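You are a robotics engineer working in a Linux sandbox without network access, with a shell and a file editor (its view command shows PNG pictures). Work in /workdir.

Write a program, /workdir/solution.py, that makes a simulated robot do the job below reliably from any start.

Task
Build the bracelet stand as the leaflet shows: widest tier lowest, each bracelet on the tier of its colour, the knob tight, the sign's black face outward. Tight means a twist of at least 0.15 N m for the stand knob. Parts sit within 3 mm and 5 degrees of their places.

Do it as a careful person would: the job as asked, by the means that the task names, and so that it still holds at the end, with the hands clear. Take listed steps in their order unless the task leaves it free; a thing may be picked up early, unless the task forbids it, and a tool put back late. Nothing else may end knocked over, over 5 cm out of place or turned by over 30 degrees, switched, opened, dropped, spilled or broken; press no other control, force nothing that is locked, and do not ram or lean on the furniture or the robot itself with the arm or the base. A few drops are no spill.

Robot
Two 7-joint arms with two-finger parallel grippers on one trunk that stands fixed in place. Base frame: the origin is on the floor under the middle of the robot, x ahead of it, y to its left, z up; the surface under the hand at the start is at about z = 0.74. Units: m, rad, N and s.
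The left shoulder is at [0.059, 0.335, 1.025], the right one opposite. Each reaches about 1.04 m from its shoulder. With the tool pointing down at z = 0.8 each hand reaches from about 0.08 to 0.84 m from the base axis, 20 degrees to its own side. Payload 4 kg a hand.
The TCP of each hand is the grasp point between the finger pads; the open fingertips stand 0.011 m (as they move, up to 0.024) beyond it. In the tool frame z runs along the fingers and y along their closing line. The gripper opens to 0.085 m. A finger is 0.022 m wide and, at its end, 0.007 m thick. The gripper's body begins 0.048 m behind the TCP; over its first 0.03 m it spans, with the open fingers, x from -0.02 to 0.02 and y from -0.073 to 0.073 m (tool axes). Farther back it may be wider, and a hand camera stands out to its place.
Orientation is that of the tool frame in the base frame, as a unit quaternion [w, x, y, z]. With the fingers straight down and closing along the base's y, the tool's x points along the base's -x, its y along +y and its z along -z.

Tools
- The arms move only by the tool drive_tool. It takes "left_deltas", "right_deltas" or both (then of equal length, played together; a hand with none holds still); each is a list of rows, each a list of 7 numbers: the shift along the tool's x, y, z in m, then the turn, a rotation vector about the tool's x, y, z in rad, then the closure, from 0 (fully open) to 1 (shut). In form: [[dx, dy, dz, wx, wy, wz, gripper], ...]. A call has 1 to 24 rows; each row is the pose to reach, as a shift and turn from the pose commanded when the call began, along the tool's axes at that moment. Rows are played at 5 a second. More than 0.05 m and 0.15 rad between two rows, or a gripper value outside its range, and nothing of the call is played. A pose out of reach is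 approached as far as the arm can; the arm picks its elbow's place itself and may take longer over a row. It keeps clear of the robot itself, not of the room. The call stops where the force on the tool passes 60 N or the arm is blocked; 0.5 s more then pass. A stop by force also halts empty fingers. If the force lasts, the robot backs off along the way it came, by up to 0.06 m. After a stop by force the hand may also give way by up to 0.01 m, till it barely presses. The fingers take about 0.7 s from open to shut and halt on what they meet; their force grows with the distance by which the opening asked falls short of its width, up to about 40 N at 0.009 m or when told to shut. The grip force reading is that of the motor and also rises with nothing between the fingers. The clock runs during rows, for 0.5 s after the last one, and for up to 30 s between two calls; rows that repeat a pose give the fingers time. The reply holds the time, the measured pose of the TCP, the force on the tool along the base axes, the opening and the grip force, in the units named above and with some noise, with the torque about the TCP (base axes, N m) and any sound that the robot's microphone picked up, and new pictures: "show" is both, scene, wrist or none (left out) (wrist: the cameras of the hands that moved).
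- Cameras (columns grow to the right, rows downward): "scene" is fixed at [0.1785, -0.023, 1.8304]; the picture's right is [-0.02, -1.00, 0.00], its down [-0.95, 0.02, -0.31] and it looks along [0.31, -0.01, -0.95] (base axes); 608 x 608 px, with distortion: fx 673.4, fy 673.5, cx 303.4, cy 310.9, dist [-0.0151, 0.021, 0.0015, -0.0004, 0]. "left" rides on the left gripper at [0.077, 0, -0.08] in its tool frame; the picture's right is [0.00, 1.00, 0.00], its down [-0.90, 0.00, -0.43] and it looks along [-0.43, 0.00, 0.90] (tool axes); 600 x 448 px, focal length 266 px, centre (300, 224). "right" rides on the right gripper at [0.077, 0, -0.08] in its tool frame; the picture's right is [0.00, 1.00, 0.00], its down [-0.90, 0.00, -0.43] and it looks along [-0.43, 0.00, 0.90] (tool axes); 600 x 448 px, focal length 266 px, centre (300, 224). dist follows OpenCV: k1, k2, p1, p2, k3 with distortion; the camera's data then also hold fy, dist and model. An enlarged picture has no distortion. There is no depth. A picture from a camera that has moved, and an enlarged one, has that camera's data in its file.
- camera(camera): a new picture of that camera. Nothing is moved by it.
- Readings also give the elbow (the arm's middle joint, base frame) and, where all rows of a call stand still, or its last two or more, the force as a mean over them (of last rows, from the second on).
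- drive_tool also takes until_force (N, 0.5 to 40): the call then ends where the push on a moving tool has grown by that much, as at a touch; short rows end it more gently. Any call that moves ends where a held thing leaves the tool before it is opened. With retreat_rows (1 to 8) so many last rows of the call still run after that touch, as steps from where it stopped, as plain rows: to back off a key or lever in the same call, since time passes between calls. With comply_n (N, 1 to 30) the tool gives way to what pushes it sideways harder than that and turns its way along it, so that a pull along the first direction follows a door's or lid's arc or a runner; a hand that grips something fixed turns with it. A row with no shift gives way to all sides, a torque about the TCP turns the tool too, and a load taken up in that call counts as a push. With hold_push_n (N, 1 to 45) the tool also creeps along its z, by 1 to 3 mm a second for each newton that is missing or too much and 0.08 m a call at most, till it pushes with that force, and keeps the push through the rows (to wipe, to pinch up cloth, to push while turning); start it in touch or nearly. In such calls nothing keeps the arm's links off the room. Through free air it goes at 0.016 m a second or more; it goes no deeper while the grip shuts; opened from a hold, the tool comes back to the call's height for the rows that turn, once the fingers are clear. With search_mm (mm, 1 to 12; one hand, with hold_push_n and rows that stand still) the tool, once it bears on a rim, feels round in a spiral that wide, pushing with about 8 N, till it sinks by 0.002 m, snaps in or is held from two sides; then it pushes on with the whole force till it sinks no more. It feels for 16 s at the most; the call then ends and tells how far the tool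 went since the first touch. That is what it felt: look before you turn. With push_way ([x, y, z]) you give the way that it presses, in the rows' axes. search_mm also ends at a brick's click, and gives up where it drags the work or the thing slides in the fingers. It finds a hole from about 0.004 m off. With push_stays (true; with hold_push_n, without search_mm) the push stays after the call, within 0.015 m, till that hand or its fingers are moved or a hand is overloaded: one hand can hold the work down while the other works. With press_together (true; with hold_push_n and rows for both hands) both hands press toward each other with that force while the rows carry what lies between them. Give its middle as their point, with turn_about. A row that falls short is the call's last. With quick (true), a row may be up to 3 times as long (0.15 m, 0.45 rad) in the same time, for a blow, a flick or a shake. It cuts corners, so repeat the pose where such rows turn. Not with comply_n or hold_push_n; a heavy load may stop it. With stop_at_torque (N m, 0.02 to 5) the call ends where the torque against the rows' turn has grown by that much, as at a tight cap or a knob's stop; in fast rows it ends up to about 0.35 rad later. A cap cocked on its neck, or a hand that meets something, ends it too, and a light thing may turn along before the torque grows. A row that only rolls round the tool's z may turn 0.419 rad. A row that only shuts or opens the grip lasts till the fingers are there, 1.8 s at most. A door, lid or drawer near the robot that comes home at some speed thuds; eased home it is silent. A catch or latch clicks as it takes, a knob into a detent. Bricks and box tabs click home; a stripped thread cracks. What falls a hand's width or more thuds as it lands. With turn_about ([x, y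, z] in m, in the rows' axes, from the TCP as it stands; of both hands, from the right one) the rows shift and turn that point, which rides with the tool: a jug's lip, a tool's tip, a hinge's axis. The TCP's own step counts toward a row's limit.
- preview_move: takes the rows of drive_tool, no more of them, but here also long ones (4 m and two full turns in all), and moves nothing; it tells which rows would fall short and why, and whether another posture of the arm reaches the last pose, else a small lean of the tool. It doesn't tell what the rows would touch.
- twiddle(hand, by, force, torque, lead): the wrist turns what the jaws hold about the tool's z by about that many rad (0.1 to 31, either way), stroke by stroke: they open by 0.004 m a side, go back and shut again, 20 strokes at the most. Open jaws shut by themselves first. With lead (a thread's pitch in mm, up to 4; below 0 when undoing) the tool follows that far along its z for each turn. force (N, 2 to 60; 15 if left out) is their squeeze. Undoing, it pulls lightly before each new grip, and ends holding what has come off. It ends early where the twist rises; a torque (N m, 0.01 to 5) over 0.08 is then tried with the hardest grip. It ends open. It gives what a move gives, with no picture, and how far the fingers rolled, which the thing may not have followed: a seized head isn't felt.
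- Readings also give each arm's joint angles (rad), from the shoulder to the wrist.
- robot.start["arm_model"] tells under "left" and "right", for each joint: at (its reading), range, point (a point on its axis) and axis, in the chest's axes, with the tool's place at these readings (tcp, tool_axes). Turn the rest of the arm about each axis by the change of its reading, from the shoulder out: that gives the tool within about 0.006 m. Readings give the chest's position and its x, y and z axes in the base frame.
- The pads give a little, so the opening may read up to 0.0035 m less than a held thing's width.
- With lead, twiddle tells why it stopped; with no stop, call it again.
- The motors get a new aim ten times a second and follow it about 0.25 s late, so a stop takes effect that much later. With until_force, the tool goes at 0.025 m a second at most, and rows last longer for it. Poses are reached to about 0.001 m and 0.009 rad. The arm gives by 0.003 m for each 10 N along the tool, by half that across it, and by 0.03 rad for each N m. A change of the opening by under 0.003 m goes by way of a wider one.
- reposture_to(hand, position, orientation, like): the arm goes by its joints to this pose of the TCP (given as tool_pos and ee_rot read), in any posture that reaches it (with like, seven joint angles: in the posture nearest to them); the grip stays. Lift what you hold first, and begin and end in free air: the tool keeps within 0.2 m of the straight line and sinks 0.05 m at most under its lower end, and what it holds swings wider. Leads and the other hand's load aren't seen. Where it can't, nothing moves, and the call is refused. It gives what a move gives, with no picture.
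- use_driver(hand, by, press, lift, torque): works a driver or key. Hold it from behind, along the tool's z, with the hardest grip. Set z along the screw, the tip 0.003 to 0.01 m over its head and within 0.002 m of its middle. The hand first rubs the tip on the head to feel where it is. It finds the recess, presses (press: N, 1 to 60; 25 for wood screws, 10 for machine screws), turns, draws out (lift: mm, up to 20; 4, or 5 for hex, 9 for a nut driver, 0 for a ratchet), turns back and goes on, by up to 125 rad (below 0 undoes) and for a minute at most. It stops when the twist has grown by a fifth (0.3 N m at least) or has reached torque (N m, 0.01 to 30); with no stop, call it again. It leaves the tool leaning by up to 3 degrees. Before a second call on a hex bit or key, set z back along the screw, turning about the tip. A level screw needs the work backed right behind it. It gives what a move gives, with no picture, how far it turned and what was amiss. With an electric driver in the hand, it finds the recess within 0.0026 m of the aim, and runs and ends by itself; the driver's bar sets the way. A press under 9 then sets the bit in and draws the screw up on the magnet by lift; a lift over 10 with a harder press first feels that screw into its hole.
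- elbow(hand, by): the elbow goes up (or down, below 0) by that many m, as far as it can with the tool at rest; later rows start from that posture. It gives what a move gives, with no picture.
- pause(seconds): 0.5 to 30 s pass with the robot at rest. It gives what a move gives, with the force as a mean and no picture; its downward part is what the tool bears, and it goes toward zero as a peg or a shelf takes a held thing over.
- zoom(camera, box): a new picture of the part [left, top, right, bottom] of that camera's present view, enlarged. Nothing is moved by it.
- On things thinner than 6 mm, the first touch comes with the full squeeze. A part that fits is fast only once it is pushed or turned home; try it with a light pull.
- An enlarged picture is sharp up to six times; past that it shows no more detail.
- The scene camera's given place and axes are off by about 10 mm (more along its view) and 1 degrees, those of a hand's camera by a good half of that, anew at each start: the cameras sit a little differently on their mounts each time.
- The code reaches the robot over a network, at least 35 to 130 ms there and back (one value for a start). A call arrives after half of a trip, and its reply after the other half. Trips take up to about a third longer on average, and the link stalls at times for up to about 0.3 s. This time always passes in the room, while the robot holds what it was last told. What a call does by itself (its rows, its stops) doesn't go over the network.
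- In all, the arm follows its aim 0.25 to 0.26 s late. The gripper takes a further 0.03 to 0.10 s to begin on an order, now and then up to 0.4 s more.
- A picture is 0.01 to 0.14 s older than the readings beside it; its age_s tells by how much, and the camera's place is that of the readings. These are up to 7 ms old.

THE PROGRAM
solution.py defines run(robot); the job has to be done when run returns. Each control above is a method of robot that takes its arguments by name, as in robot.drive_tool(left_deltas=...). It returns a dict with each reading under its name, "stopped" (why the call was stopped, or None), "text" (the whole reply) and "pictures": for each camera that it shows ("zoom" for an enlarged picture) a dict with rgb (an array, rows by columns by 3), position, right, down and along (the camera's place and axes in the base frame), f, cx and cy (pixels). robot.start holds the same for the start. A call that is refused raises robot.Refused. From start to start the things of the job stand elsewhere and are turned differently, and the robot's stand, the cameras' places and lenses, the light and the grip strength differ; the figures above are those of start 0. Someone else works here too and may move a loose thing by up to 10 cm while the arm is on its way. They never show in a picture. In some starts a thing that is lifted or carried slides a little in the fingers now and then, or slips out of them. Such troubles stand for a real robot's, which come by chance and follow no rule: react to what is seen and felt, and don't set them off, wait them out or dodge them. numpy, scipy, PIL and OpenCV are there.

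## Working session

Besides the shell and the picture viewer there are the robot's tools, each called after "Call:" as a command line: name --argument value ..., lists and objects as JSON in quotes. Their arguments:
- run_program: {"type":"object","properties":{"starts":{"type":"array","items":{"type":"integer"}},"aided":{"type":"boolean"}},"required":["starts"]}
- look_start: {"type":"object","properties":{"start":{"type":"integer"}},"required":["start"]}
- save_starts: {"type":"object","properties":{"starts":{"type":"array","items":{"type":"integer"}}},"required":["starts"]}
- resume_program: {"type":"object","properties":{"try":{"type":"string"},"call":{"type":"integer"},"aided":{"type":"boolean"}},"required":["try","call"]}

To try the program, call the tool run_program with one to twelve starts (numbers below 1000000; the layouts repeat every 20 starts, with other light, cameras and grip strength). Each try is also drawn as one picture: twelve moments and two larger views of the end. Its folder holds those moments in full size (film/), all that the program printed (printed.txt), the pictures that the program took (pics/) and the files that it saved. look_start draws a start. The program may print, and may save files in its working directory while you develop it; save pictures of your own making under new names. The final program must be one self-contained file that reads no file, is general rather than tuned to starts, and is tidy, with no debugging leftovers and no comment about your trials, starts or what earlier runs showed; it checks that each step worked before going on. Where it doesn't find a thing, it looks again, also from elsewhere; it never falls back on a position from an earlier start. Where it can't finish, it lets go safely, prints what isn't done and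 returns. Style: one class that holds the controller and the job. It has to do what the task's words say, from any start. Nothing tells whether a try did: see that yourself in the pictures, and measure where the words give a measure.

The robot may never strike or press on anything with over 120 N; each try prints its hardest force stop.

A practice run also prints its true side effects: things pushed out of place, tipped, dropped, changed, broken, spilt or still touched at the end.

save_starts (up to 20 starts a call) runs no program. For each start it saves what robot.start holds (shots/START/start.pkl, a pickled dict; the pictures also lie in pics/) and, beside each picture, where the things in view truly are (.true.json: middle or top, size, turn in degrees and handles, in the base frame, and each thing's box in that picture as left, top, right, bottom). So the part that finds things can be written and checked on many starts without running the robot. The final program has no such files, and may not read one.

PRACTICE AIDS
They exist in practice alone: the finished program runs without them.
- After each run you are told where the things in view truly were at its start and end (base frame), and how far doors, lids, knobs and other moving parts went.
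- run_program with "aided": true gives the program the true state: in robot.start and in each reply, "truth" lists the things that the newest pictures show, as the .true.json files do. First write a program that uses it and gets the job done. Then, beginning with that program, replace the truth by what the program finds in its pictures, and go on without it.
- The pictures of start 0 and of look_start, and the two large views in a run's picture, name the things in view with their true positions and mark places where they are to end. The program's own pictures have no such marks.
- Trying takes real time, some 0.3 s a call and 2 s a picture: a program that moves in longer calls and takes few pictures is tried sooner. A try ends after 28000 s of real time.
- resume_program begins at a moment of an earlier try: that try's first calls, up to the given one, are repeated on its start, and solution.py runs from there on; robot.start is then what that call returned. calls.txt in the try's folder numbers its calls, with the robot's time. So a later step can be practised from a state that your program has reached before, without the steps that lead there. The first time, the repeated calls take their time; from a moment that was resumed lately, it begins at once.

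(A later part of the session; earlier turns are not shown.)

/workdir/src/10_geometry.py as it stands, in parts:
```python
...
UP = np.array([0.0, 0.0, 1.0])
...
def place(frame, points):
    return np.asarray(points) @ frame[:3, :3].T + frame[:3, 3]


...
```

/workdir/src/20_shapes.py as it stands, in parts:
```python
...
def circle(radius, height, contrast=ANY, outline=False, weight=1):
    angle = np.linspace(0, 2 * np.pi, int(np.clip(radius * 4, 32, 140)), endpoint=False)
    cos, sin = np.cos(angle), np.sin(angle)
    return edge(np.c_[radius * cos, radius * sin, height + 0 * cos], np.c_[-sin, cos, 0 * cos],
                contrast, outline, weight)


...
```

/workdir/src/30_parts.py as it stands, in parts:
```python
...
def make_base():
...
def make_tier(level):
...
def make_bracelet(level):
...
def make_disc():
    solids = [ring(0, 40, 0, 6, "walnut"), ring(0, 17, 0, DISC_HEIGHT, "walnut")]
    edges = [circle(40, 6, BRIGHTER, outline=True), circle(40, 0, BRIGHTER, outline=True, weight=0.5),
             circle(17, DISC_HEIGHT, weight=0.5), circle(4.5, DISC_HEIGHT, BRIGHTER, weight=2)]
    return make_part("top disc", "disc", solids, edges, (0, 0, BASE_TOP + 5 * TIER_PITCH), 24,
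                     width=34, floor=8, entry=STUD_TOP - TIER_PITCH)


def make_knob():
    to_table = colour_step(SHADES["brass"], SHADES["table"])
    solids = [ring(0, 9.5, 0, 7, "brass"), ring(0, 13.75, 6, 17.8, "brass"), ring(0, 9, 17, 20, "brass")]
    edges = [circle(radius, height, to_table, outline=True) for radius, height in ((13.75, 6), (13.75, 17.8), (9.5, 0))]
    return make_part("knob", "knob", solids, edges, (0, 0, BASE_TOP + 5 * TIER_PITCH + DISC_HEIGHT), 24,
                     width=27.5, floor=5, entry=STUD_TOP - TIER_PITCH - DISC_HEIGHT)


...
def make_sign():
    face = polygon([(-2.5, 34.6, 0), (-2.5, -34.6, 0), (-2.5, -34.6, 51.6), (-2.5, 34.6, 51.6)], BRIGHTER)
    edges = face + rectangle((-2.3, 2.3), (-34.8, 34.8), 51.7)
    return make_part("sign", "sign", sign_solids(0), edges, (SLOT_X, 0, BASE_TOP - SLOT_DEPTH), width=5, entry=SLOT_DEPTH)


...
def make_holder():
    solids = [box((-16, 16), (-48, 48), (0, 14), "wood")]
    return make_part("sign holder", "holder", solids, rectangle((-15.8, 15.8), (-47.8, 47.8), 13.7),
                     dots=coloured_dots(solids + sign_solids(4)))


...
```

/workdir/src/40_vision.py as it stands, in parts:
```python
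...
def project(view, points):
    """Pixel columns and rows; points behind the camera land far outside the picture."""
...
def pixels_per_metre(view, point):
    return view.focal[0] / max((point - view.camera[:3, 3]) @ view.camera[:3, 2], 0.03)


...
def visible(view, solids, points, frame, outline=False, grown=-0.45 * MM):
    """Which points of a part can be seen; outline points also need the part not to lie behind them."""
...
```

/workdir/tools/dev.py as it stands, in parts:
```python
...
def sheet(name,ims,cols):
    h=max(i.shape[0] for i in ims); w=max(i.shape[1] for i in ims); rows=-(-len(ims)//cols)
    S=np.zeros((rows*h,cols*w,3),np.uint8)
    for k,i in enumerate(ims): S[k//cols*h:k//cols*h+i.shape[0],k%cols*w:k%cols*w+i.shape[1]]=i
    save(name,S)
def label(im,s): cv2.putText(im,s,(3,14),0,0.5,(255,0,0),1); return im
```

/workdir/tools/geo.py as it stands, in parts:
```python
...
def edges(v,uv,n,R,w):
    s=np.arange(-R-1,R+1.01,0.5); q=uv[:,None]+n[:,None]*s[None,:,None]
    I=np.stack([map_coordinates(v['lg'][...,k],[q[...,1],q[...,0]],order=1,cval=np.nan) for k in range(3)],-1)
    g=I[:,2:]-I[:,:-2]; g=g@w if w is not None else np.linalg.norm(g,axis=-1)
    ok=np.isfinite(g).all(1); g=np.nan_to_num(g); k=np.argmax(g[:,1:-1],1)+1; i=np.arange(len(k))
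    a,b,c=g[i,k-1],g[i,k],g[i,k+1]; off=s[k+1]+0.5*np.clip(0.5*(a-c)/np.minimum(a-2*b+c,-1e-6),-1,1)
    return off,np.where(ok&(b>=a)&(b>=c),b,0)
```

```bash
cd /workdir && wc runs/008_start0/dev.txt && head -150 runs/008_start0/dev.txt | cut -c1-210
```

```text
  364  5124 28752 runs/008_start0/dev.txt
   6   10.5 survey off: [('base', 12), ('sign holder', 17), ('sign', 17), ('purple tier', 19), ('teal tier', 12), ('yellow tier', 16), ('pink tier', 10), ('white tier', 23), ('top disc', 13), ('purple bracelet'
   9   20.5    fit purple tier pic 9 share 0.98 moved [-3.1 0.6 -2.7] err[-0.1 0.6 -2.7] yaw-31.0 tilt 0/0
   9   20.5    fit yellow tier pic 9 share 0.99 moved [0.7 -0.1 -2.2] err[0.7 -0.1 -2.2] yaw-16.0 tilt 0/0
  12   25.2    fit purple tier pic 12 share 0.99 moved [-0.3 -0.3 -1.0] err[1.6 0.3 -1.0] yaw-31.0 tilt 0/0
  15   30.1    fit purple tier pic 15 share 0.95 moved [-0.2 0.5 -1.2] err[1.3 2.8 -1.2] yaw-31.0 tilt 0/0
  18   35.0    fit purple tier pic 18 share 0.99 moved [-0.3 0.8 -1.8] err[-0.9 1.6 -1.8] yaw-31.0 tilt 0/0
  18   35.0    fit yellow tier pic 18 share 0.89 moved [1.4 -0.5 -2.3] err[0.1 1.4 -2.3] yaw-16.0 tilt 0/0
  21   39.6    fit purple tier pic 21 share 1.00 moved [0.1 -0.9 -1.7] err[-0.8 0.7 -1.7] yaw-31.0 tilt 0/0
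  24   44.5    fit purple tier pic 24 share 0.95 moved [0.6 0.1 -1.9] err[-0.2 0.7 -1.9] yaw-31.0 tilt 0/0
  24   44.5    fit yellow tier pic 24 share 0.76 moved [0.2 1.1 -1.5] err[0.3 0.5 -1.5] yaw-16.0 tilt 0/0
  27   49.1    fit purple tier pic 27 share 0.99 moved [-1.0 0.8 -0.8] err[-1.3 -0.4 -0.8] yaw-31.0 tilt 0/0
  27   49.1    fit yellow tier pic 27 share 0.73 moved [0.5 0.1 -1.6] err[-1.2 -1.4 -1.6] yaw-16.0 tilt 0/0
  30   60.0    adjust [0.43 0.93 -1.05] [0.28 0.07 0.17] z 0.7495 px [0.06 0.19 0.06 0.62 0.45 0.11 0.22 0.10 0.05 0.10 0.31]
  33   64.9    fit teal tier pic 33 share 0.99 moved [2.2 0.7 -3.1] err[1.2 4.7 -3.1] yaw-3.0 tilt 0/0
  33   64.9    fit pink tier pic 33 share 1.00 moved [0.1 1.0 -0.9] err[0.1 3.0 -0.9] yaw-10.0 tilt 0/0
  36   69.5    fit teal tier pic 36 share 1.00 moved [-0.8 -0.6 0.1] err[0.4 4.1 0.4] yaw-3.0 tilt 0/0
  39   74.6    fit teal tier pic 39 share 0.92 moved [0.1 0.7 -1.3] err[2.5 2.8 -1.0] yaw-3.0 tilt 0/0
  42   79.8    fit teal tier pic 42 share 1.00 moved [-0.1 -0.1 1.0] err[2.5 -1.3 1.2] yaw-3.0 tilt 0/0
  42   79.8    fit pink tier pic 42 share 1.00 moved [-0.1 0.5 -1.3] err[2.0 -2.5 -1.0] yaw-10.0 tilt 0/0
  45   84.9    fit teal tier pic 45 share 0.97 moved [-0.4 -0.5 -3.8] err[2.1 -1.8 -3.5] yaw-3.0 tilt 0/0
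  45   84.9    fit yellow tier pic 45 share 0.83 moved [0.2 -0.4 0.0] err[3.0 -1.7 0.0] yaw-16.0 tilt 0/0
  48   91.0    fit teal tier pic 48 share 1.00 moved [-0.5 0.7 -0.6] err[-0.4 -3.1 -0.4] yaw-3.0 tilt 0/0
  48   91.0    fit pink tier pic 48 share 0.93 moved [0.4 0.9 -3.0] err[-1.6 -5.6 -2.8] yaw-10.0 tilt 0/0
  51   95.5    fit teal tier pic 51 share 0.98 moved [0.8 -0.2 -1.4] err[0.4 -3.3 -1.2] yaw-3.0 tilt 0/0
  54  107.2    adjust [-2.78 2.88 1.35] [-0.13 0.53 0.25] z 0.7482 px [0.14 0.08 0.23 0.17 0.70 0.68 0.21 0.00 0.12 0.27 0.19]
  56  108.5 survey off: [('base', 12), ('sign holder', 17), ('sign', 17), ('purple tier', 20), ('teal tier', 12), ('yellow tier', 16), ('white tier', 23), ('top disc', 13), ('purple bracelet', 9), ('teal bracel
  56  108.5    fit purple tier pic 56 share 0.41 moved [-0.6 0.2 -0.0] err[8.4 -17.8 -0.0] yaw-31.0 tilt 0/0
  56  108.5    fit yellow tier pic 56 share 0.74 moved [-0.5 -0.9 -0.0] err[3.5 -16.9 0.3] yaw-16.0 tilt 0/0
  56  108.5    fit teal tier pic 56 share 0.44 moved [0.2 -0.8 0.0] err[1.2 -12.8 0.3] yaw-3.0 tilt 0/0
  56  108.5    fit yellow tier pic 56 share 0.74 moved [-0.5 -0.9 -0.0] err[3.5 -16.9 0.3] yaw-16.0 tilt 0/0
  56  108.5    fit pink tier pic 56 share 0.62 moved [2.3 -5.4 -0.0] err[0.7 -10.9 0.3] yaw-10.0 tilt 0/0
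  56  108.5    adjust [-2.59 3.86 -13.72] [0.02 -0.65 -0.54] z 0.7494 px [0.04 0.07 0.04 0.03 0.03]
  56  108.5 ==== begin purple tier cpu 19 real 129
  58  113.8 survey off: [] clutter 1935
  58  113.8 plan purple tier: left yaw 80 lean 0 seat 0
  63  126.6    fit purple tier pic 63 share 0.96 moved [-0.3 -1.2 0.2] err[0.7 0.8 -0.8] yaw-31.0 tilt 0/0
  63  126.6 measure purple tier err[0.7 0.8 -0.8] yaw-1.0 tilt 0/0
  63  126.6 plan purple tier: left yaw -120 lean 0 seat 0
  67  136.2    fit purple tier pic 67 share 0.98 moved [-0.4 -0.9 0.0] err[0.3 -0.1 -0.8] yaw-1.0 tilt 0/0
  68  137.2 settle left [-0.9 -1.1 -0.6] 0.19 deg
  69  139.0 lower False left [425.7 258.7 773.3] w68.4 F[0.1 -1.0 -0.6]
  70  140.1 grip left [425.9 258.2 773.7] w47.1 F[0.0 -0.5 0.5] gf 40
  74  145.8    fit purple tier pic 74 share 0.84 moved [-0.5 -0.4 0.7] err[-0.0 -0.0 0.4] yaw-1.0 tilt 0/0
  74  145.8 measure_held local [0.8 0.1 33.9] lean 0.2
  74  145.8    fit base pic 74 share 0.86 moved [-0.5 -3.3 0.1] err[0.5 -0.3 -0.9] yaw+0.1 tilt 0/0
  78  150.6 settle left [0.4 -0.2 -0.2] 0.28 deg
  79  152.1 lower True left [475.1 -63.2 805.8] w47.1 F[-2.4 0.9 0.7]
  83  156.3    fit purple tier pic 83 share 0.87 moved [0.0 -0.0 0.0] err[-0.3 -0.6 0.7] yaw-0.7 tilt 0/0
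  83  156.3 measure_held local [0.8 0.1 33.8] lean 0.4
  83  156.3    fit base pic 83 share 0.89 moved [-0.3 -0.1 0.3] err[0.2 -0.4 -0.6] yaw+0.2 tilt 0/0
  87  161.1 settle left [-0.0 0.2 1.0] 0.32 deg
  88  162.9 lower True left [474.9 -63.2 806.0] w47.1 F[-0.3 -1.0 0.3]
  92  166.8    fit purple tier pic 92 share 0.86 moved [0.0 0.0 0.0] err[-0.4 -0.2 0.2] yaw-0.7 tilt 0/0
  92  166.8 measure_held local [0.8 0.1 33.8] lean 0.3
  92  166.8    fit base pic 92 share 0.90 moved [0.0 0.2 0.3] err[0.3 -0.2 -0.3] yaw+0.2 tilt 0/0
  95  170.6 settle left [-0.2 -0.2 -0.8] 0.28 deg
  96  172.3 lower True left [474.3 -64.0 805.4] w47.1 F[0.8 -0.3 -0.2]
 100  176.3    fit purple tier pic 100 share 0.87 moved [-0.0 -0.0 -0.0] err[-0.5 -0.1 -0.1] yaw-1.0 tilt 0/0
 100  176.3 measure_held local [0.8 0.1 33.8] lean 0.2
 100  176.3    fit base pic 100 share 0.87 moved [0.2 -0.1 0.1] err[0.5 -0.3 -0.2] yaw+0.1 tilt 0/0
 103  180.2 settle left [0.2 0.4 -0.3] 0.27 deg
 104  181.8 lower True left [475.1 -63.0 806.2] w47.1 F[-1.2 -0.7 0.0]
 105  182.5 !! insert it won't go into its place
 107  188.5 lower True left [426.8 258.9 773.8] w47.1 F[0.1 0.1 -1.1]
 108  189.5 grip left [426.8 258.9 773.8] w68.1 F[0.6 0.7 0.1] gf 0
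 112  199.8 ==== begin purple tier cpu 31 real 243
 114  200.8 survey off: [] clutter 1891
 114  200.8 plan purple tier: left yaw -120 lean 0 seat 0
 120  214.9    fit purple tier pic 120 share 0.90 moved [-0.0 0.7 0.2] err[-0.4 -0.5 -0.6] yaw-1.0 tilt 0/0
 120  214.9 measure purple tier err[-0.4 -0.5 -0.6] yaw+0.5 tilt 0/0
 120  214.9 plan purple tier: left yaw 62 lean 0 seat 0
 125  226.1    fit purple tier pic 125 share 0.99 moved [0.0 1.0 0.1] err[-0.4 0.4 -0.5] yaw+0.5 tilt 0/0
 126  227.2 settle left [-1.3 0.1 -0.2] 0.15 deg
 127  228.9 lower False left [426.8 258.4 772.7] w67.9 F[0.0 -0.2 -0.8]
 128  230.1 grip left [427.2 258.8 772.9] w47.0 F[0.1 0.5 0.7] gf 40
 132  235.7    fit purple tier pic 132 share 0.89 moved [-0.2 0.1 0.6] err[0.5 0.6 -0.2] yaw+0.3 tilt 0/0
 132  235.7 measure_held local [-0.6 0.1 33.0] lean 0.1
 132  235.7    fit base pic 132 share 0.88 moved [-0.4 0.0 0.1] err[0.1 -0.3 -0.0] yaw-0.0 tilt 0/0
 138  242.4 settle left [0.2 0.4 0.2] 0.15 deg
 139  244.6 lower True left [475.1 -63.7 797.3] w47.0 F[-0.8 0.6 0.1]
 139  244.6 insert part off seat [0.5 0.1 0.3]
 140  245.8 grip left [475.1 -63.7 797.3] w68.4 F[-0.2 0.1 -0.3] gf 0
 143  247.8    fit purple tier pic 143 share 0.99 moved [-0.1 -0.2 -0.6] err[0.5 0.6 -0.3] yaw+1.0 tilt 0/0
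 143  247.8 inspect == purple tier TRUE off seat [-0.0 -1.0 0.0] yaw -1 tilt 0; base [475 -63]
 146  256.4 ==== begin purple bracelet cpu 37 real 309
 148  257.4 survey off: [] clutter 2030
 148  257.4 plan purple bracelet: right yaw 180 lean 0 seat 0
 154  268.6    fit purple bracelet pic 154 share 0.78 moved [0.3 -2.2 0.0] err[-0.7 -0.1 -1.0] yaw-104.0 tilt 0/0
 154  268.6 measure purple bracelet err[-0.7 -0.1 -1.0] yaw-2.0 tilt 0/0
 154  268.6 plan purple bracelet: right yaw -78 lean 0 seat 0
 158  275.5    fit purple bracelet pic 158 share 0.70 moved [0.5 -0.0 0.0] err[-0.2 -0.1 -1.0] yaw-2.0 tilt 0/0
 160  277.6 settle left [0.1 -0.4 -0.2] 0.36 deg
 161  279.3 lower False right [589.9 -349.5 754.3] w85.4 F[0.1 -0.2 0.1]
 162  280.3 grip right [589.9 -349.9 754.8] w78.8 F[-0.4 -0.1 1.4] gf 40
 167  287.5    fit purple bracelet pic 167 share 0.79 moved [4.5 0.1 0.8] err[5.2 0.3 0.4] yaw-1.8 tilt 2/1
 167  287.5 measure_held local [6.0 -0.1 15.0] lean 2.1
 167  287.5    fit base pic 167 share 1.00 moved [0.0 0.2 -0.3] err[0.1 -0.1 -0.3] yaw+0.2 tilt 0/0
 167  287.5    fit purple tier pic 167 share 1.00 moved [0.1 -0.2 -0.3] err[0.2 0.7 -0.5] yaw+1.2 tilt 0/0
 172  293.2 settle left [-0.1 -0.4 -0.6] 0.11 deg
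 173  297.6 lower True right [468.4 -63.9 787.9] w78.8 F[-0.7 0.4 0.9]
 173  297.6 insert part off seat [-0.3 -0.6 0.4]
 174  298.6 grip right [468.4 -64.0 787.9] w85.3 F[-0.4 -0.1 -0.3] gf 0
 177  300.6    fit purple bracelet pic 177 share 0.69 moved [0.4 -0.1 0.5] err[5.6 0.1 0.5] yaw-0.8 tilt 1/0
 177  300.6 inspect == purple bracelet TRUE off seat [-5.3 -1.1 -0.2] yaw 1 tilt 0; base [475 -63]
 180  307.8 ==== begin teal tier cpu 44 real 373
 182  308.9 survey off: [] clutter 2013
 182  308.9 plan teal tier: right yaw -70 lean 0 seat 0
 187  318.7    fit teal tier pic 187 share 0.94 moved [-0.3 0.1 0.1] err[0.7 0.1 -0.9] yaw-3.0 tilt 0/0
 187  318.7 measure teal tier err[0.7 0.1 -0.9] yaw+1.2 tilt 0/0
 187  318.7 plan teal tier: right yaw 134 lean 0 seat 0
 191  328.4    fit teal tier pic 191 share 0.99 moved [-0.9 0.3 -0.2] err[-0.2 0.4 -1.0] yaw+1.2 tilt 0/0
 194  331.5 settle left [0.3 -0.4 -0.4] 0.22 deg
 195  333.3 lower False right [525.6 -196.3 773.9] w65.2 F[0.0 0.6 -0.3]
 196  334.4 grip right [525.6 -195.3 774.2] w44.4 F[-0.3 0.0 1.6] gf 40
 200  339.1    fit teal tier pic 200 share 0.97 moved [-0.6 0.6 -6.1] err[0.4 -0.1 -0.3] yaw+5.1 tilt 0/0
 200  339.1 measure_held local [-1.7 0.1 41.2] lean 0.1
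 200  339.1    fit base pic 200 share 0.85 moved [0.1 -0.3 -0.1] err[0.2 -0.6 -0.6] yaw+0.2 tilt 0/0
 200  339.1    fit purple tier pic 200 share 1.00 moved [0.2 -0.2 0.1] err[0.4 -0.8 -0.6] yaw+1.2 tilt 0/0
 209  348.8 settle left [0.2 0.2 0.2] 0.15 deg
 210  350.4 lower True right [476.2 -64.7 845.4] w43.9 F[-0.2 0.7 0.2]
 214  354.3    fit teal tier pic 214 share 0.95 moved [-0.0 0.0 -0.1] err[0.3 0.2 -0.5] yaw+5.1 tilt 0/0
 214  354.3 measure_held local [-1.7 0.1 41.3] lean 0.2
 214  354.3    fit base pic 214 share 0.86 moved [-0.7 0.9 -0.2] err[-0.2 0.0 -0.8] yaw+0.1 tilt 0/0
 214  354.3    fit purple tier pic 214 share 1.00 moved [0.2 -0.2 -0.1] err[-0.0 -0.2 -0.9] yaw+1.1 tilt 0/0
 221  362.6 settle left [0.3 0.3 -0.3] 0.09 deg
 222  364.3 lower True right [476.2 -64.6 845.3] w43.9 F[0.2 0.2 0.4]
 226  368.2    fit teal tier pic 226 share 0.95 moved [0.0 0.0 -0.0] err[0.1 0.2 -0.6] yaw+4.4 tilt 0/0
 226  368.2 measure_held local [-1.7 0.1 41.3] lean 0.2
 226  368.2    fit base pic 226 share 0.86 moved [-0.1 -0.1 -0.0] err[-0.1 -0.3 -0.9] yaw+0.3 tilt 0/0
 226  368.2    fit purple tier pic 226 share 1.00 moved [0.2 -0.2 -0.0] err[0.1 -0.5 -0.9] yaw+1.3 tilt 0/0
 230  373.3 settle left [0.0 0.1 0.5] 0.22 deg
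 231  375.4 lower True right [475.6 -63.9 837.5] w43.9 F[0.3 -2.2 0.0]
 231  375.4 insert part off seat [-0.5 0.8 0.1]
 232  376.6 grip right [475.6 -62.9 837.7] w64.6 F[0.0 0.5 -1.0] gf 0
 235  378.6    fit teal tier pic 235 share 0.99 moved [0.0 -0.2 -0.2] err[-0.4 0.0 -1.1] yaw+4.4 tilt 0/0
 235  378.6 inspect == teal tier TRUE off seat [-0.0 0.0 0.0] yaw -1 tilt 0; base [475 -63]
 238  387.8 ==== begin teal bracelet cpu 52 real 482
 240  388.9 survey off: [] clutter 2089
 240  388.9 plan teal bracelet: left yaw 180 lean 0 seat 0
 246  402.9    fit teal bracelet pic 246 share 0.82 moved [0.4 1.6 0.0] err[-2.1 -0.9 -1.0] yaw+145.0 tilt 0/0
 246  402.9 measure teal bracelet err[-2.1 -0.9 -1.0] yaw-1.0 tilt 0/0
 246  402.9 plan teal bracelet: left yaw 34 lean 0 seat 0
 250  411.6    fit teal bracelet pic 250 share 0.83 moved [-0.9 -0.8 0.0] err[-3.0 -1.7 -1.0] yaw-1.0 tilt 0/0
 254  415.8 settle left [-0.4 -0.2 -0.5] 0.13 deg
 255  417.6 lower False left [409.6 107.3 756.9] w85.2 F[0.2 0.7 -0.2]
 256  418.6 grip left [409.6 107.4 756.9] w75.0 F[-0.2 0.1 -0.2] gf 40
 261  427.2    fit teal bracelet pic 261 share 0.89 moved [1.0 -0.1 0.6] err[3.9 0.4 -0.2] yaw-1.0 tilt 2/1
 261  427.2 measure_held local [0.3 0.1 17.3] lean 2.1
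 261  427.2    fit base pic 261 share 0.95 moved [0.1 0.2 0.2] err[0.2 -0.3 -0.7] yaw+0.0 tilt 0/0
 261  427.2    fit teal tier pic 261 share 1.00 moved [-0.5 0.6 -0.2] err[-0.3 0.3 -1.0] yaw+1.0 tilt 0/0
```

View /workdir/runs/008_start0/film.png

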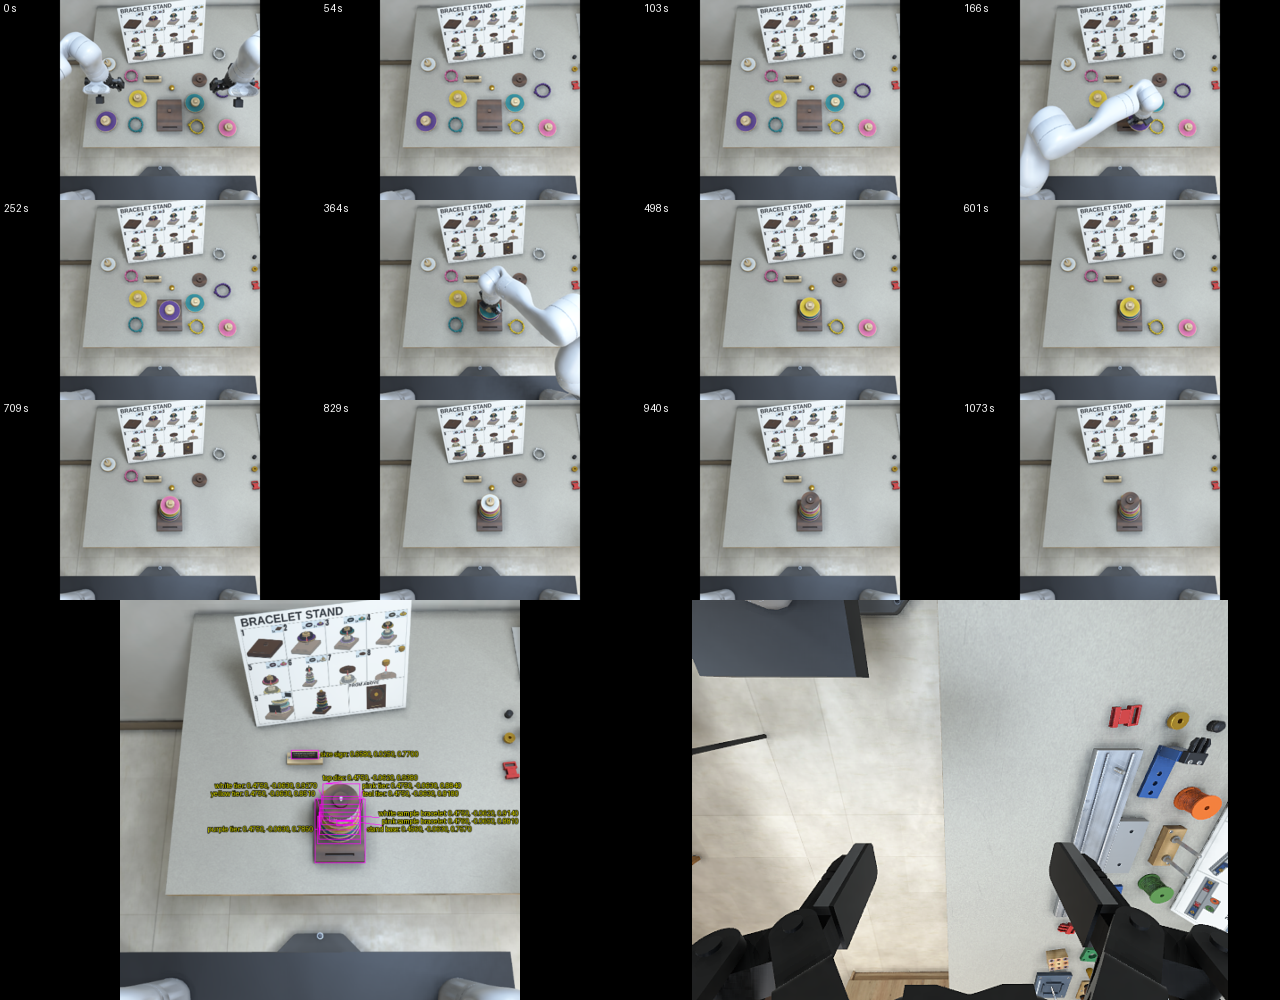

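```bash
cd /workdir && tail -n +151 runs/008_start0/dev.txt | grep -v -e 'fit base' -e ' survey ' -e ' plan ' -e ' settle ' | cut -c1-170 | awk '{$1=$1};1' | tail -n 150; cat runs/008_start0/printed.txt | cut -c1-300 | head -8
```

```text
263 433.6 lower True left [472.2 -63.1 823.7] w75.0 F[0.2 -0.2 0.8]
263 433.6 insert part off seat [-1.7 -0.5 1.2]
264 434.5 grip left [472.2 -61.9 823.7] w84.9 F[-0.6 0.4 -0.7] gf 0
267 436.5 fit teal bracelet pic 267 share 0.82 moved [0.5 0.8 0.2] err[4.8 0.6 0.7] yaw-0.2 tilt 0/0
267 436.5 inspect == teal bracelet TRUE off seat [-6.3 0.0 -0.2] yaw 0 tilt 0; base [475 -63]
270 445.8 ==== begin yellow tier cpu 62 real 558
278 459.7 fit yellow tier pic 278 share 0.94 moved [-0.5 0.4 0.1] err[-0.5 0.4 -0.9] yaw-16.0 tilt 0/0
278 459.7 measure yellow tier err[-0.5 0.4 -0.9] yaw-0.5 tilt 0/0
283 471.1 fit yellow tier pic 283 share 0.97 moved [0.9 -0.3 0.1] err[0.4 0.1 -0.8] yaw-0.5 tilt 0/0
286 474.9 lower False right [546.1 100.3 772.2] w62.0 F[-0.6 0.2 0.0]
287 476.1 grip right [546.2 101.2 773.9] w41.0 F[-0.2 -0.7 0.8] gf 40
291 481.0 fit yellow tier pic 291 share 0.96 moved [0.9 -0.4 -6.0] err[0.4 0.2 -0.3] yaw+2.8 tilt 1/0
291 481.0 measure_held local [-2.4 0.1 40.8] lean 0.8
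291 481.0 fit teal tier pic 291 share 1.00 moved [-0.4 0.5 -0.2] err[0.3 0.0 -1.1] yaw+1.1 tilt 0/0
293 484.9 lower True right [474.1 -62.0 870.5] w41.0 F[-0.1 0.5 -0.1]
293 484.9 insert part off seat [0.5 0.2 0.8]
294 485.9 grip right [474.1 -62.0 870.5] w61.6 F[-0.1 -0.3 0.4] gf 0
297 488.1 fit yellow tier pic 297 share 0.98 moved [0.1 0.1 -0.4] err[0.9 0.3 -0.8] yaw+3.0 tilt 0/0
297 488.1 inspect == yellow tier TRUE off seat [-0.0 0.0 0.0] yaw -3 tilt 0; base [475 -63]
300 496.9 ==== begin yellow bracelet cpu 68 real 625
308 513.4 fit yellow bracelet pic 308 share 0.68 moved [-1.0 -2.2 0.0] err[-1.1 1.0 -1.0] yaw-77.0 tilt 0/0
308 513.4 measure yellow bracelet err[-1.1 1.0 -1.0] yaw-3.0 tilt 0/0
311 517.6 fit yellow bracelet pic 311 share 0.71 moved [-0.4 -0.5 0.0] err[-1.5 0.5 -1.0] yaw-3.0 tilt 0/0
313 520.4 lower False left [397.3 -199.5 758.2] w84.9 F[0.2 0.1 1.1]
314 521.5 grip left [397.3 -199.6 758.5] w75.9 F[0.5 -0.1 0.7] gf 40
318 527.1 fit yellow bracelet pic 318 share 0.78 moved [-1.2 -0.1 1.7] err[0.6 -0.6 2.7] yaw+2.3 tilt 2/1
318 527.1 measure_held local [1.9 0.2 17.8] lean 1.6
318 527.1 fit yellow tier pic 318 share 1.00 moved [0.1 0.3 0.3] err[0.6 0.2 -0.8] yaw+3.0 tilt 0/0
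328 541.1 lower True left [476.4 -62.7 859.2] w75.1 F[0.0 -0.7 1.2]
332 544.9 fit yellow bracelet pic 332 share 0.83 moved [-0.7 0.0 1.0] err[-1.5 0.3 4.2] yaw+2.2 tilt 0/2
332 544.9 measure_held local [2.6 0.4 16.8] lean 0.4
332 544.9 fit yellow tier pic 332 share 1.00 moved [0.3 0.1 0.2] err[0.2 0.3 -0.6] yaw+2.0 tilt 0/0
337 554.2 lower True left [480.0 -63.0 859.1] w75.1 F[-0.4 -0.8 0.7]
341 558.0 fit yellow bracelet pic 341 share 0.83 moved [-0.0 0.1 0.4] err[-1.0 -0.5 4.3] yaw+2.1 tilt 0/2
341 558.0 measure_held local [2.6 0.4 16.4] lean 0.5
341 558.0 fit yellow tier pic 341 share 1.00 moved [0.3 0.3 0.0] err[0.3 0.0 -0.5] yaw+2.0 tilt 0/0
348 569.3 lower True left [477.7 -63.2 859.4] w75.1 F[-0.5 0.5 0.4]
352 573.3 fit yellow bracelet pic 352 share 0.89 moved [-2.0 -0.2 -0.0] err[-0.5 0.5 5.5] yaw+4.1 tilt 0/2
352 573.3 measure_held local [4.6 0.5 16.5] lean 0.2
352 573.3 fit yellow tier pic 352 share 1.00 moved [0.4 0.6 0.1] err[-0.6 0.1 -0.4] yaw+2.3 tilt 0/0
354 579.4 lower True left [481.4 -62.4 859.8] w75.1 F[0.5 0.1 0.8]
355 580.2 !! insert it won't go into its place
357 586.8 lower True left [397.1 -195.2 760.7] w75.1 F[0.4 0.9 0.4]
358 587.8 grip left [397.2 -195.2 760.8] w85.2 F[-0.1 -0.8 0.0] gf 0
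362 599.6 ==== begin yellow bracelet cpu 81 real 780
370 618.9 fit yellow bracelet pic 370 share 0.70 moved [-1.9 -0.1 0.0] err[-1.4 1.6 -1.0] yaw+5.0 tilt 0/0
370 618.9 measure yellow bracelet err[-1.4 1.6 -1.0] yaw-1.0 tilt 0/0
373 623.5 fit yellow bracelet pic 373 share 0.73 moved [0.0 -0.7 0.0] err[-1.4 0.9 -1.0] yaw-1.0 tilt 0/0
375 626.7 lower False left [395.0 -197.2 757.9] w85.2 F[-0.1 1.0 0.5]
376 627.7 grip left [394.2 -198.1 758.6] w76.3 F[1.3 -0.8 0.3] gf 40
380 633.2 fit yellow bracelet pic 380 share 0.74 moved [-1.3 -0.2 2.7] err[0.4 0.4 0.2] yaw-0.6 tilt 2/0
380 633.2 measure_held local [1.4 0.1 16.9] lean 2.4
380 633.2 fit yellow tier pic 380 share 1.00 moved [0.2 0.2 -0.1] err[0.3 0.3 -0.4] yaw+2.0 tilt 0/0
387 645.0 lower True left [478.1 -62.2 856.9] w76.3 F[0.0 0.2 1.1]
387 645.0 insert part off seat [1.0 0.3 1.2]
388 645.9 grip left [478.1 -61.1 856.8] w85.3 F[0.0 -0.2 -0.9] gf 0
391 648.0 fit yellow bracelet pic 391 share 0.91 moved [-1.1 1.1 1.7] err[-0.5 0.8 2.7] yaw-1.1 tilt 2/0
391 648.0 inspect == yellow bracelet TRUE off seat [0.7 0.9 -0.2] yaw 1 tilt 0; base [475 -63]
394 657.5 ==== begin pink tier cpu 95 real 862
402 675.0 fit pink tier pic 402 share 0.97 moved [0.7 0.1 0.1] err[-1.3 0.1 -0.9] yaw-10.0 tilt 0/0
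402 675.0 measure pink tier err[-1.3 0.1 -0.9] yaw+0.7 tilt 0/0
405 679.5 fit pink tier pic 405 share 0.99 moved [0.6 -0.6 -0.1] err[-0.7 -0.5 -1.0] yaw+0.7 tilt 0/0
408 683.2 lower False right [391.7 -351.8 773.6] w59.4 F[0.9 1.1 0.0]
409 684.4 grip right [391.8 -351.8 773.9] w38.2 F[1.3 0.0 1.2] gf 40
413 690.3 fit pink tier pic 413 share 0.94 moved [0.3 -0.4 0.1] err[-0.6 -0.2 -0.4] yaw+0.2 tilt 0/0
413 690.3 measure_held local [-0.4 0.1 34.7] lean 0.2
413 690.3 fit yellow tier pic 413 share 1.00 moved [-0.1 0.5 -0.2] err[-0.1 0.0 -0.7] yaw+2.1 tilt 0/0
416 696.3 lower True right [474.0 -63.1 897.0] w38.2 F[0.5 -0.7 0.2]
416 696.3 insert part off seat [-1.0 0.0 0.0]
417 697.4 grip right [473.0 -63.1 897.0] w58.6 F[0.0 -0.3 0.9] gf 0
420 699.6 fit pink tier pic 420 share 0.99 moved [0.3 -0.0 -0.4] err[0.2 0.0 -1.1] yaw+0.2 tilt 0/0
420 699.6 inspect == pink tier TRUE off seat [-1.0 0.0 0.0] yaw 0 tilt 0; base [475 -63]
423 707.7 ==== begin pink bracelet cpu 107 real 932
431 724.9 fit pink bracelet pic 431 share 0.72 moved [1.4 2.7 0.0] err[-0.5 0.5 -1.0] yaw+132.0 tilt 0/0
431 724.9 measure pink bracelet err[-0.5 0.5 -1.0] yaw+4.0 tilt 0/0
435 733.5 fit pink bracelet pic 435 share 0.67 moved [-0.1 -0.1 0.0] err[-0.7 0.4 -1.0] yaw+4.0 tilt 0/0
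437 736.6 lower False left [678.4 141.9 758.8] w85.3 F[-0.5 -0.2 0.2]
438 737.8 grip left [678.4 141.8 758.9] w71.3 F[0.8 0.3 0.5] gf 40
443 745.8 fit pink bracelet pic 443 share 0.87 moved [4.2 -0.1 2.0] err[2.8 0.8 1.1] yaw+3.9 tilt 2/0
443 745.8 measure_held local [2.9 0.1 17.9] lean 2.1
443 745.8 fit pink tier pic 443 share 1.00 moved [-1.2 0.0 0.1] err[0.4 -0.2 -0.6] yaw+0.1 tilt 0/0
446 752.9 lower True left [471.3 -65.0 891.5] w71.1 F[-0.4 0.1 1.1]
446 752.9 insert part off seat [0.5 -1.9 2.1]
447 753.9 grip left [471.3 -65.1 891.3] w84.8 F[-0.2 -0.2 -0.6] gf 0
450 756.0 fit pink bracelet pic 450 share 0.91 moved [0.7 -0.3 1.2] err[3.9 0.3 2.9] yaw+3.9 tilt 2/0
450 756.0 inspect == pink bracelet TRUE off seat [-3.3 -2.7 -0.2] yaw -4 tilt 0; base [475 -63]
453 766.1 ==== begin white tier cpu 119 real 1014
461 782.4 fit white tier pic 461 share 0.92 moved [0.6 1.8 0.1] err[0.6 0.8 -0.9] yaw-45.0 tilt 0/0
461 782.4 measure white tier err[0.6 0.8 -0.9] yaw-0.2 tilt 0/0
465 792.9 fit white tier pic 465 share 0.93 moved [-0.7 -1.1 0.1] err[-0.1 -0.4 -0.8] yaw-0.2 tilt 0/0
467 795.6 lower False left [748.6 269.7 779.6] w55.8 F[-0.1 -0.5 -0.7]
468 796.8 grip left [748.7 269.6 780.1] w34.6 F[-0.4 -0.4 0.9] gf 40
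473 804.1 fit white tier pic 473 share 0.99 moved [-1.0 -0.2 1.1] err[-0.3 0.0 0.2] yaw+0.1 tilt 0/0
473 804.1 measure_held local [-6.5 0.2 39.4] lean 0.2
473 804.1 fit pink tier pic 473 share 0.99 moved [-3.1 0.4 -0.0] err[-0.0 -0.3 -0.6] yaw+0.1 tilt 0/0
483 816.6 lower True left [473.0 -62.5 936.2] w34.6 F[-0.6 -0.4 0.7]
483 816.6 insert part off seat [-0.5 0.6 0.9]
484 817.6 grip left [472.8 -62.2 935.9] w55.8 F[-0.2 -0.1 0.3] gf 0
487 819.6 fit white tier pic 487 share 0.98 moved [0.3 -0.3 -0.6] err[-0.3 -0.0 -0.2] yaw-0.5 tilt 0/0
487 819.6 inspect == white tier TRUE off seat [-0.0 0.0 0.0] yaw 1 tilt 0; base [475 -63]
490 827.5 ==== begin white bracelet cpu 130 real 1103
498 844.5 fit white bracelet pic 498 share 0.66 moved [-0.1 0.4 0.0] err[2.0 1.7 -1.0] yaw-17.0 tilt 0/0
498 844.5 measure white bracelet err[2.0 1.7 -1.0] yaw+1.0 tilt 0/0
501 848.2 fit white bracelet pic 501 share 0.84 moved [0.6 -0.2 0.0] err[2.6 1.5 -1.0] yaw+1.0 tilt 0/0
503 851.2 lower False right [801.9 -345.1 759.3] w85.3 F[0.4 0.3 0.7]
504 852.4 grip right [802.4 -345.3 759.8] w67.0 F[-0.1 0.3 -0.3] gf 39
509 860.1 fit white bracelet pic 509 share 0.94 moved [0.8 0.2 2.4] err[2.8 0.3 1.0] yaw+1.4 tilt 3/0
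509 860.1 measure_held local [0.7 -0.2 18.9] lean 3.5
509 860.1 fit white tier pic 509 share 0.98 moved [-0.2 0.7 -0.2] err[-0.8 0.5 -0.8] yaw-0.8 tilt 0/0
517 873.6 lower True right [467.7 -63.1 924.8] w67.0 F[0.5 -0.5 1.2]
517 873.6 insert part off seat [-1.0 -0.4 2.3]
518 874.6 grip right [468.7 -63.0 924.6] w85.0 F[0.6 -0.2 0.3] gf 0
521 876.6 fit white bracelet pic 521 share 0.92 moved [0.3 0.9 1.0] err[3.8 -0.0 2.7] yaw+1.1 tilt 1/0
521 876.6 inspect == white bracelet TRUE off seat [-5.3 1.1 -0.2] yaw -1 tilt 0; base [475 -63]
523 884.1 ==== begin top disc cpu 142 real 1191
530 899.9 fit top disc pic 530 share 0.87 moved [-1.9 -1.9 0.0] err[0.1 0.1 -1.0] yaw-7.0 tilt 0/0
530 899.9 measure top disc err[0.1 0.1 -1.0] yaw-7.0 tilt 0/0
534 907.9 fit top disc pic 534 share 0.86 moved [-0.6 0.2 0.1] err[-0.5 0.3 -0.9] yaw-7.0 tilt 0/0
537 912.0 lower False right [656.9 -230.2 770.9] w54.6 F[-0.4 0.4 -0.3]
538 913.2 grip right [656.9 -230.2 771.2] w31.1 F[0.3 0.1 0.1] gf 40
542 919.5 fit top disc pic 542 share 0.74 moved [-0.4 0.1 -0.2] err[-0.2 -0.2 -0.9] yaw+7.2 tilt 0/0
542 919.5 measure_held local [-3.7 0.1 32.4] lean 0.2
542 919.5 fit white tier pic 542 share 0.98 moved [-0.5 0.7 -0.0] err[0.1 0.7 -0.7] yaw-0.8 tilt 0/0
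545 926.7 lower True right [479.1 -64.4 960.6] w31.1 F[-0.3 -0.4 0.7]
545 926.7 insert part off seat [0.8 -0.2 -0.0]
546 927.7 grip right [479.1 -64.4 960.6] w53.7 F[0.8 -0.4 -0.3] gf 0
549 929.7 fit top disc pic 549 share 0.79 moved [-0.1 -0.1 -0.3] err[-0.2 0.3 -1.1] yaw+7.2 tilt 0/0
549 929.7 inspect == top disc TRUE off seat [1.0 0.0 0.0] yaw -7 tilt 0; base [475 -63]
552 939.2 ==== begin knob cpu 153 real 1284
560 957.6 fit knob pic 560 share 0.80 moved [-0.1 0.4 -0.0] err[-0.1 0.4 -1.0] yaw-5.0 tilt 0/0
560 957.6 measure knob err[-0.1 0.4 -1.0] yaw-5.0 tilt 0/0
564 965.1 fit knob pic 564 share 0.69 moved [-0.3 -0.3 -0.0] err[-0.4 0.1 -1.0] yaw-5.0 tilt 0/0
566 968.2 lower False right [607.0 -77.5 767.6] w47.2 F[-0.1 0.2 0.5]
567 969.4 grip right [607.2 -77.4 768.0] w27.7 F[0.0 0.8 0.4] gf 40
571 975.2 fit knob pic 571 share 0.97 moved [-1.4 -0.2 -0.8] err[-1.3 0.2 -1.6] yaw-6.0 tilt 1/0
571 975.2 measure_held local [-2.6 0.0 29.8] lean 0.9
571 975.2 fit top disc pic 571 share 0.64 moved [1.2 1.2 -0.1] err[-0.0 0.2 -0.8] yaw+6.9 tilt 0/0
581 987.3 lower True right [479.2 -62.9 986.1] w27.7 F[0.3 0.2 0.3]
581 987.3 insert part off seat [0.2 -0.5 10.2]
582 1010.8 twiddle says: clock: 1010.8 | left_tool_pos: [0.3297, 0.5497, 1.0998] | left_ee_rot: [-0.002, 0.708, -0.706, -0.001] | left_force: [0.5, -0.6, 0.2] | left_
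582 1010.8 SOUND heard: thud
583 1012.0 grip right [479.6 -61.3 982.7] w47.4 F[-0.2 0.3 0.6] gf 0
586 1014.0 fit knob pic 586 share 0.00 moved [0.0 0.0 0.0] err[-75.8 -28.3 216.4] yaw-3.9 tilt 0/180
586 1014.0 inspect == knob TRUE off seat [77.0 28.0 -207.0] yaw 4 tilt 180; base [475 -63]
588 1023.1 ==== begin sign cpu 165 real 1422
594 1040.2 !! measure it isn't where it was seen
597 1048.2 ==== begin sign cpu 175 real 1457
603 1064.7 !! measure it isn't where it was seen
606 1073.2 end cpu 184 real 1491
purple tier: it won't go into its place
yellow bracelet: it won't go into its place
clock: 1010.8
left_tool_pos: [0.3297, 0.5497, 1.0998]
left_ee_rot: [-0.002, 0.708, -0.706, -0.001]
left_force: [0.5, -0.6, 0.2]
left_mean force: [0.25, 0.17, 0.17]
left_ft_torque: [0.02, 0.02, 0.02]
```

```bash
cd /workdir && python3 - <<'E'
import pickle,collections,numpy as np
L=pickle.load(open('runs/008_start0/log.pkl','rb'))['log']
S=collections.defaultdict(lambda:[0,0,0]); t=0
for e in L:
    c=e['reply'].get('clock',t); k=e['control']+(' '+e['args'].get('camera','')[:1] if e['control']=='camera' else '')
    S[k][0]+=1; S[k][1]+=e['real']; S[k][2]+=c-t; t=c
for k,v in S.items(): print(k,v[0],'real %.0f sim %.0f'%(v[1],v[2]))
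for e in L:
    if e['control']=='twiddle' or (e['reply'].get('stopped') and 'changed by' not in e['reply']['stopped']): print(e['n'],e['control'],e['reply']['stopped'],'|',[l for l in e['reply']['text'].split('\n') if not l.startswith(('left_','chest'))])
E
```

```text
drive_tool 365 real 937 sim 877
reposture_to 20 real 45 sim 49
pause 110 real 122 sim 123
camera s 18 real 31 sim 0
camera l 39 real 53 sim 0
camera r 39 real 53 sim 0
zoom 14 real 17 sim 0
twiddle 1 real 48 sim 24
582 twiddle the grip shut on nothing | ['clock: 1010.8', 'right_tool_pos: [0.4796, -0.0613, 0.9827]', 'right_ee_rot: [0.001, 0.999, 0.045, -0.01]', 'right_force: [-1.0, 0.4, -0.1]', 'right_mean force: [-0.08, -0.09, 0.1]', 'right_ft_torque: [0.0, 0.0, 0.0]', 'right_grip_width: 0.0', 'right_gripper_force: 20.6', 'right_joint angles: [0.777, 0.52, 0.351, 1.393, -0.185, 1.279, -0.323]', 'right_elbow: [0.2174, -0.1854, 1.3907]', 'heard: thud', 'fingers rolled: 3.142', 'strokes: 2', 'stopped: the grip shut on nothing']
```

```bash
cd /workdir && cat >> tools/dev.py <<'E'
PARTS={p.name:p for p in [make_base(),make_disc(),make_knob(),make_sign(),make_holder()]+[make_tier(i) for i in range(5)]+[make_bracelet(i) for i in range(5)]}
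def load(run):
    D=pickle.load(open(glob.glob(f'/workdir/runs/{run}*/log.pkl')[0] if '/' not in run else run+'/log.pkl','rb')); d=os.path.dirname(glob.glob(f'/workdir/runs/{run}*/log.pkl')[0])
    for f in D['fits']: f['dir']=d
    return D
import os
def view_of(f):
    name=glob.glob(f"{f['dir']}/pics/{f['n']:03d}_*.png")[0]
    return Record(rgb=cv2.imread(name)[...,::-1].astype(np.float32)+1,channels={},**f['view'])
def r1(v,k=1): return '['+' '.join('%.*f'%(k,x) for x in np.ravel(v))+']'
E
ls runs/008_start0/pics | sed -n 7,40p | tr '\n' ' '; python3 - <<'E'
import json,glob
for n in ('purple','teal','yellow','pink','white'):
    print(n,[tuple(int(round(x*1e3)) for x in t['size']) for i in range(20) for t in json.load(open(f'/workdir/shots/{i}/pics/000_scene.true.json'))['things'] if t['name']==n+' sample bracelet'])
E
```

```text
007_scene.json 007_scene.png 011_left.json 011_left.png 015_left.json 015_left.png 018_left.json 018_left.png 022_left.json 022_left.png 026_left.json 026_left.png 029_left.json 029_left.png 033_left.json 033_left.png 041_right.json 041_right.png 045_right.json 045_right.png 049_right.json 049_right.png 053_right.json 053_right.png 057_right.json 057_right.png 061_right.json 061_right.png 065_right.json 065_right.png 071_scene.json 071_scene.png 073_scene.json 073_scene.png purple [(93, 84, 22), (93, 84, 22), (93, 84, 22), (93, 84, 22), (93, 84, 22), (93, 84, 22), (93, 84, 22), (93, 84, 22), (93, 84, 22), (93, 84, 22), (93, 84, 22), (93, 84, 22), (93, 84, 22), (93, 84, 22), (93, 84, 22), (93, 84, 22), (93, 84, 22), (93, 84, 22), (93, 84, 22), (93, 84, 22)]
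teal [(89, 79, 22), (89, 79, 22), (89, 79, 22), (89, 79, 22), (89, 79, 22), (89, 79, 22), (89, 79, 22), (89, 79, 22), (89, 79, 22), (89, 79, 22), (89, 79, 22), (89, 79, 22), (89, 79, 22), (89, 79, 22), (89, 79, 22), (89, 79, 22), (89, 79, 22), (89, 79, 22), (89, 79, 22), (89, 79, 22)]
yellow [(87, 81, 21), (87, 81, 21), (87, 81, 21), (87, 81, 21), (87, 81, 21), (87, 81, 21), (87, 81, 21), (87, 81, 21), (87, 81, 21), (87, 81, 21), (87, 81, 21), (87, 81, 21), (87, 81, 21), (87, 81, 21), (87, 81, 21), (87, 81, 21), (87, 81, 21), (87, 81, 21), (87, 81, 21), (87, 81, 21)]
pink [(83, 77, 21), (83, 77, 21), (83, 77, 21), (83, 77, 21), (83, 77, 21), (83, 77, 21), (83, 77, 21), (83, 77, 21), (83, 77, 21), (83, 77, 21), (83, 77, 21), (83, 77, 21), (83, 77, 21), (83, 77, 21), (83, 77, 21), (83, 77, 21), (83, 77, 21), (83, 77, 21), (83, 77, 21), (83, 77, 21)]
white [(79, 72, 22), (79, 72, 22), (79, 72, 22), (79, 72, 22), (79, 72, 22), (79, 72, 22), (79, 72, 22), (79, 72, 22), (79, 72, 22), (79, 72, 22), (79, 72, 22), (79, 72, 22), (79, 72, 22), (79, 72, 22), (79, 72, 22), (79, 72, 22), (79, 72, 22), (79, 72, 22), (79, 72, 22), (79, 72, 22)]
```

```bash
cd /workdir && python3 - <<'E'
s=open('tools/dev.py').read()
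s=s[:s.index('def load(run):')]+'''import os
def load(run):
    d=glob.glob(f'/workdir/runs/{run}*')[0]; D=pickle.load(open(d+'/log.pkl','rb'))
    files=sorted((f for f in glob.glob(d+'/pics/*.png') if not os.path.basename(f).startswith('000')),key=lambda f:int(os.path.basename(f).split('_')[0]))
    ns=[e['n'] for e in D['log'] if e['control'] in('camera','zoom')]
    D['files']=dict(zip(ns[::-1],files[::-1]))
    for f in D['fits']: f['file']=D['files'].get(f['n'])
    return D
def view_of(f): return Record(rgb=cv2.imread(f['file'])[...,::-1].astype(np.float32)+1,channels={},**f['view'])
def r1(v,k=1): return '['+' '.join('%.*f'%(k,x) for x in np.ravel(v))+']'
def crop(view,items,point,rad,size=400):
    c=project(view,point); r=rad*pixels_per_metre(view,point); k=size/(2*r)
    M=np.array([[k,0,size/2-k*c[0]],[0,k,size/2-k*c[1]]]); im=cv2.warpAffine(np.clip(view.rgb,0,255).astype(np.uint8),M,(size,size),flags=cv2.INTER_CUBIC)
    for part,frame,col in items:
        v=visible(view,part.solids,part.edges.points,frame,part.edges.outline)
        for p in project(view,place(frame,part.edges.points[v]))*k+M[:,2]: cv2.circle(im,tuple(int(round(x)) for x in p),1,col,-1)
    return im
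'''
open('tools/dev.py','w').write(s)
E
python3 - <<'E'
exec(open('/workdir/tools/dev.py').read())
D=load('008'); ims=[]
print(len(D['files']))
for f in D['fits']:
    if f['part'] in('purple bracelet','teal bracelet','white bracelet'):
        v=view_of(f); p=PARTS[f['part']]
        ims.append(label(crop(v,[(p,f['found'],(255,0,0))],f['found'][:3,3]+UP*0.01,0.06,380),str(f['n'])))
sheet('/tmp/a.png',ims,4)
E
```

```text
110
```

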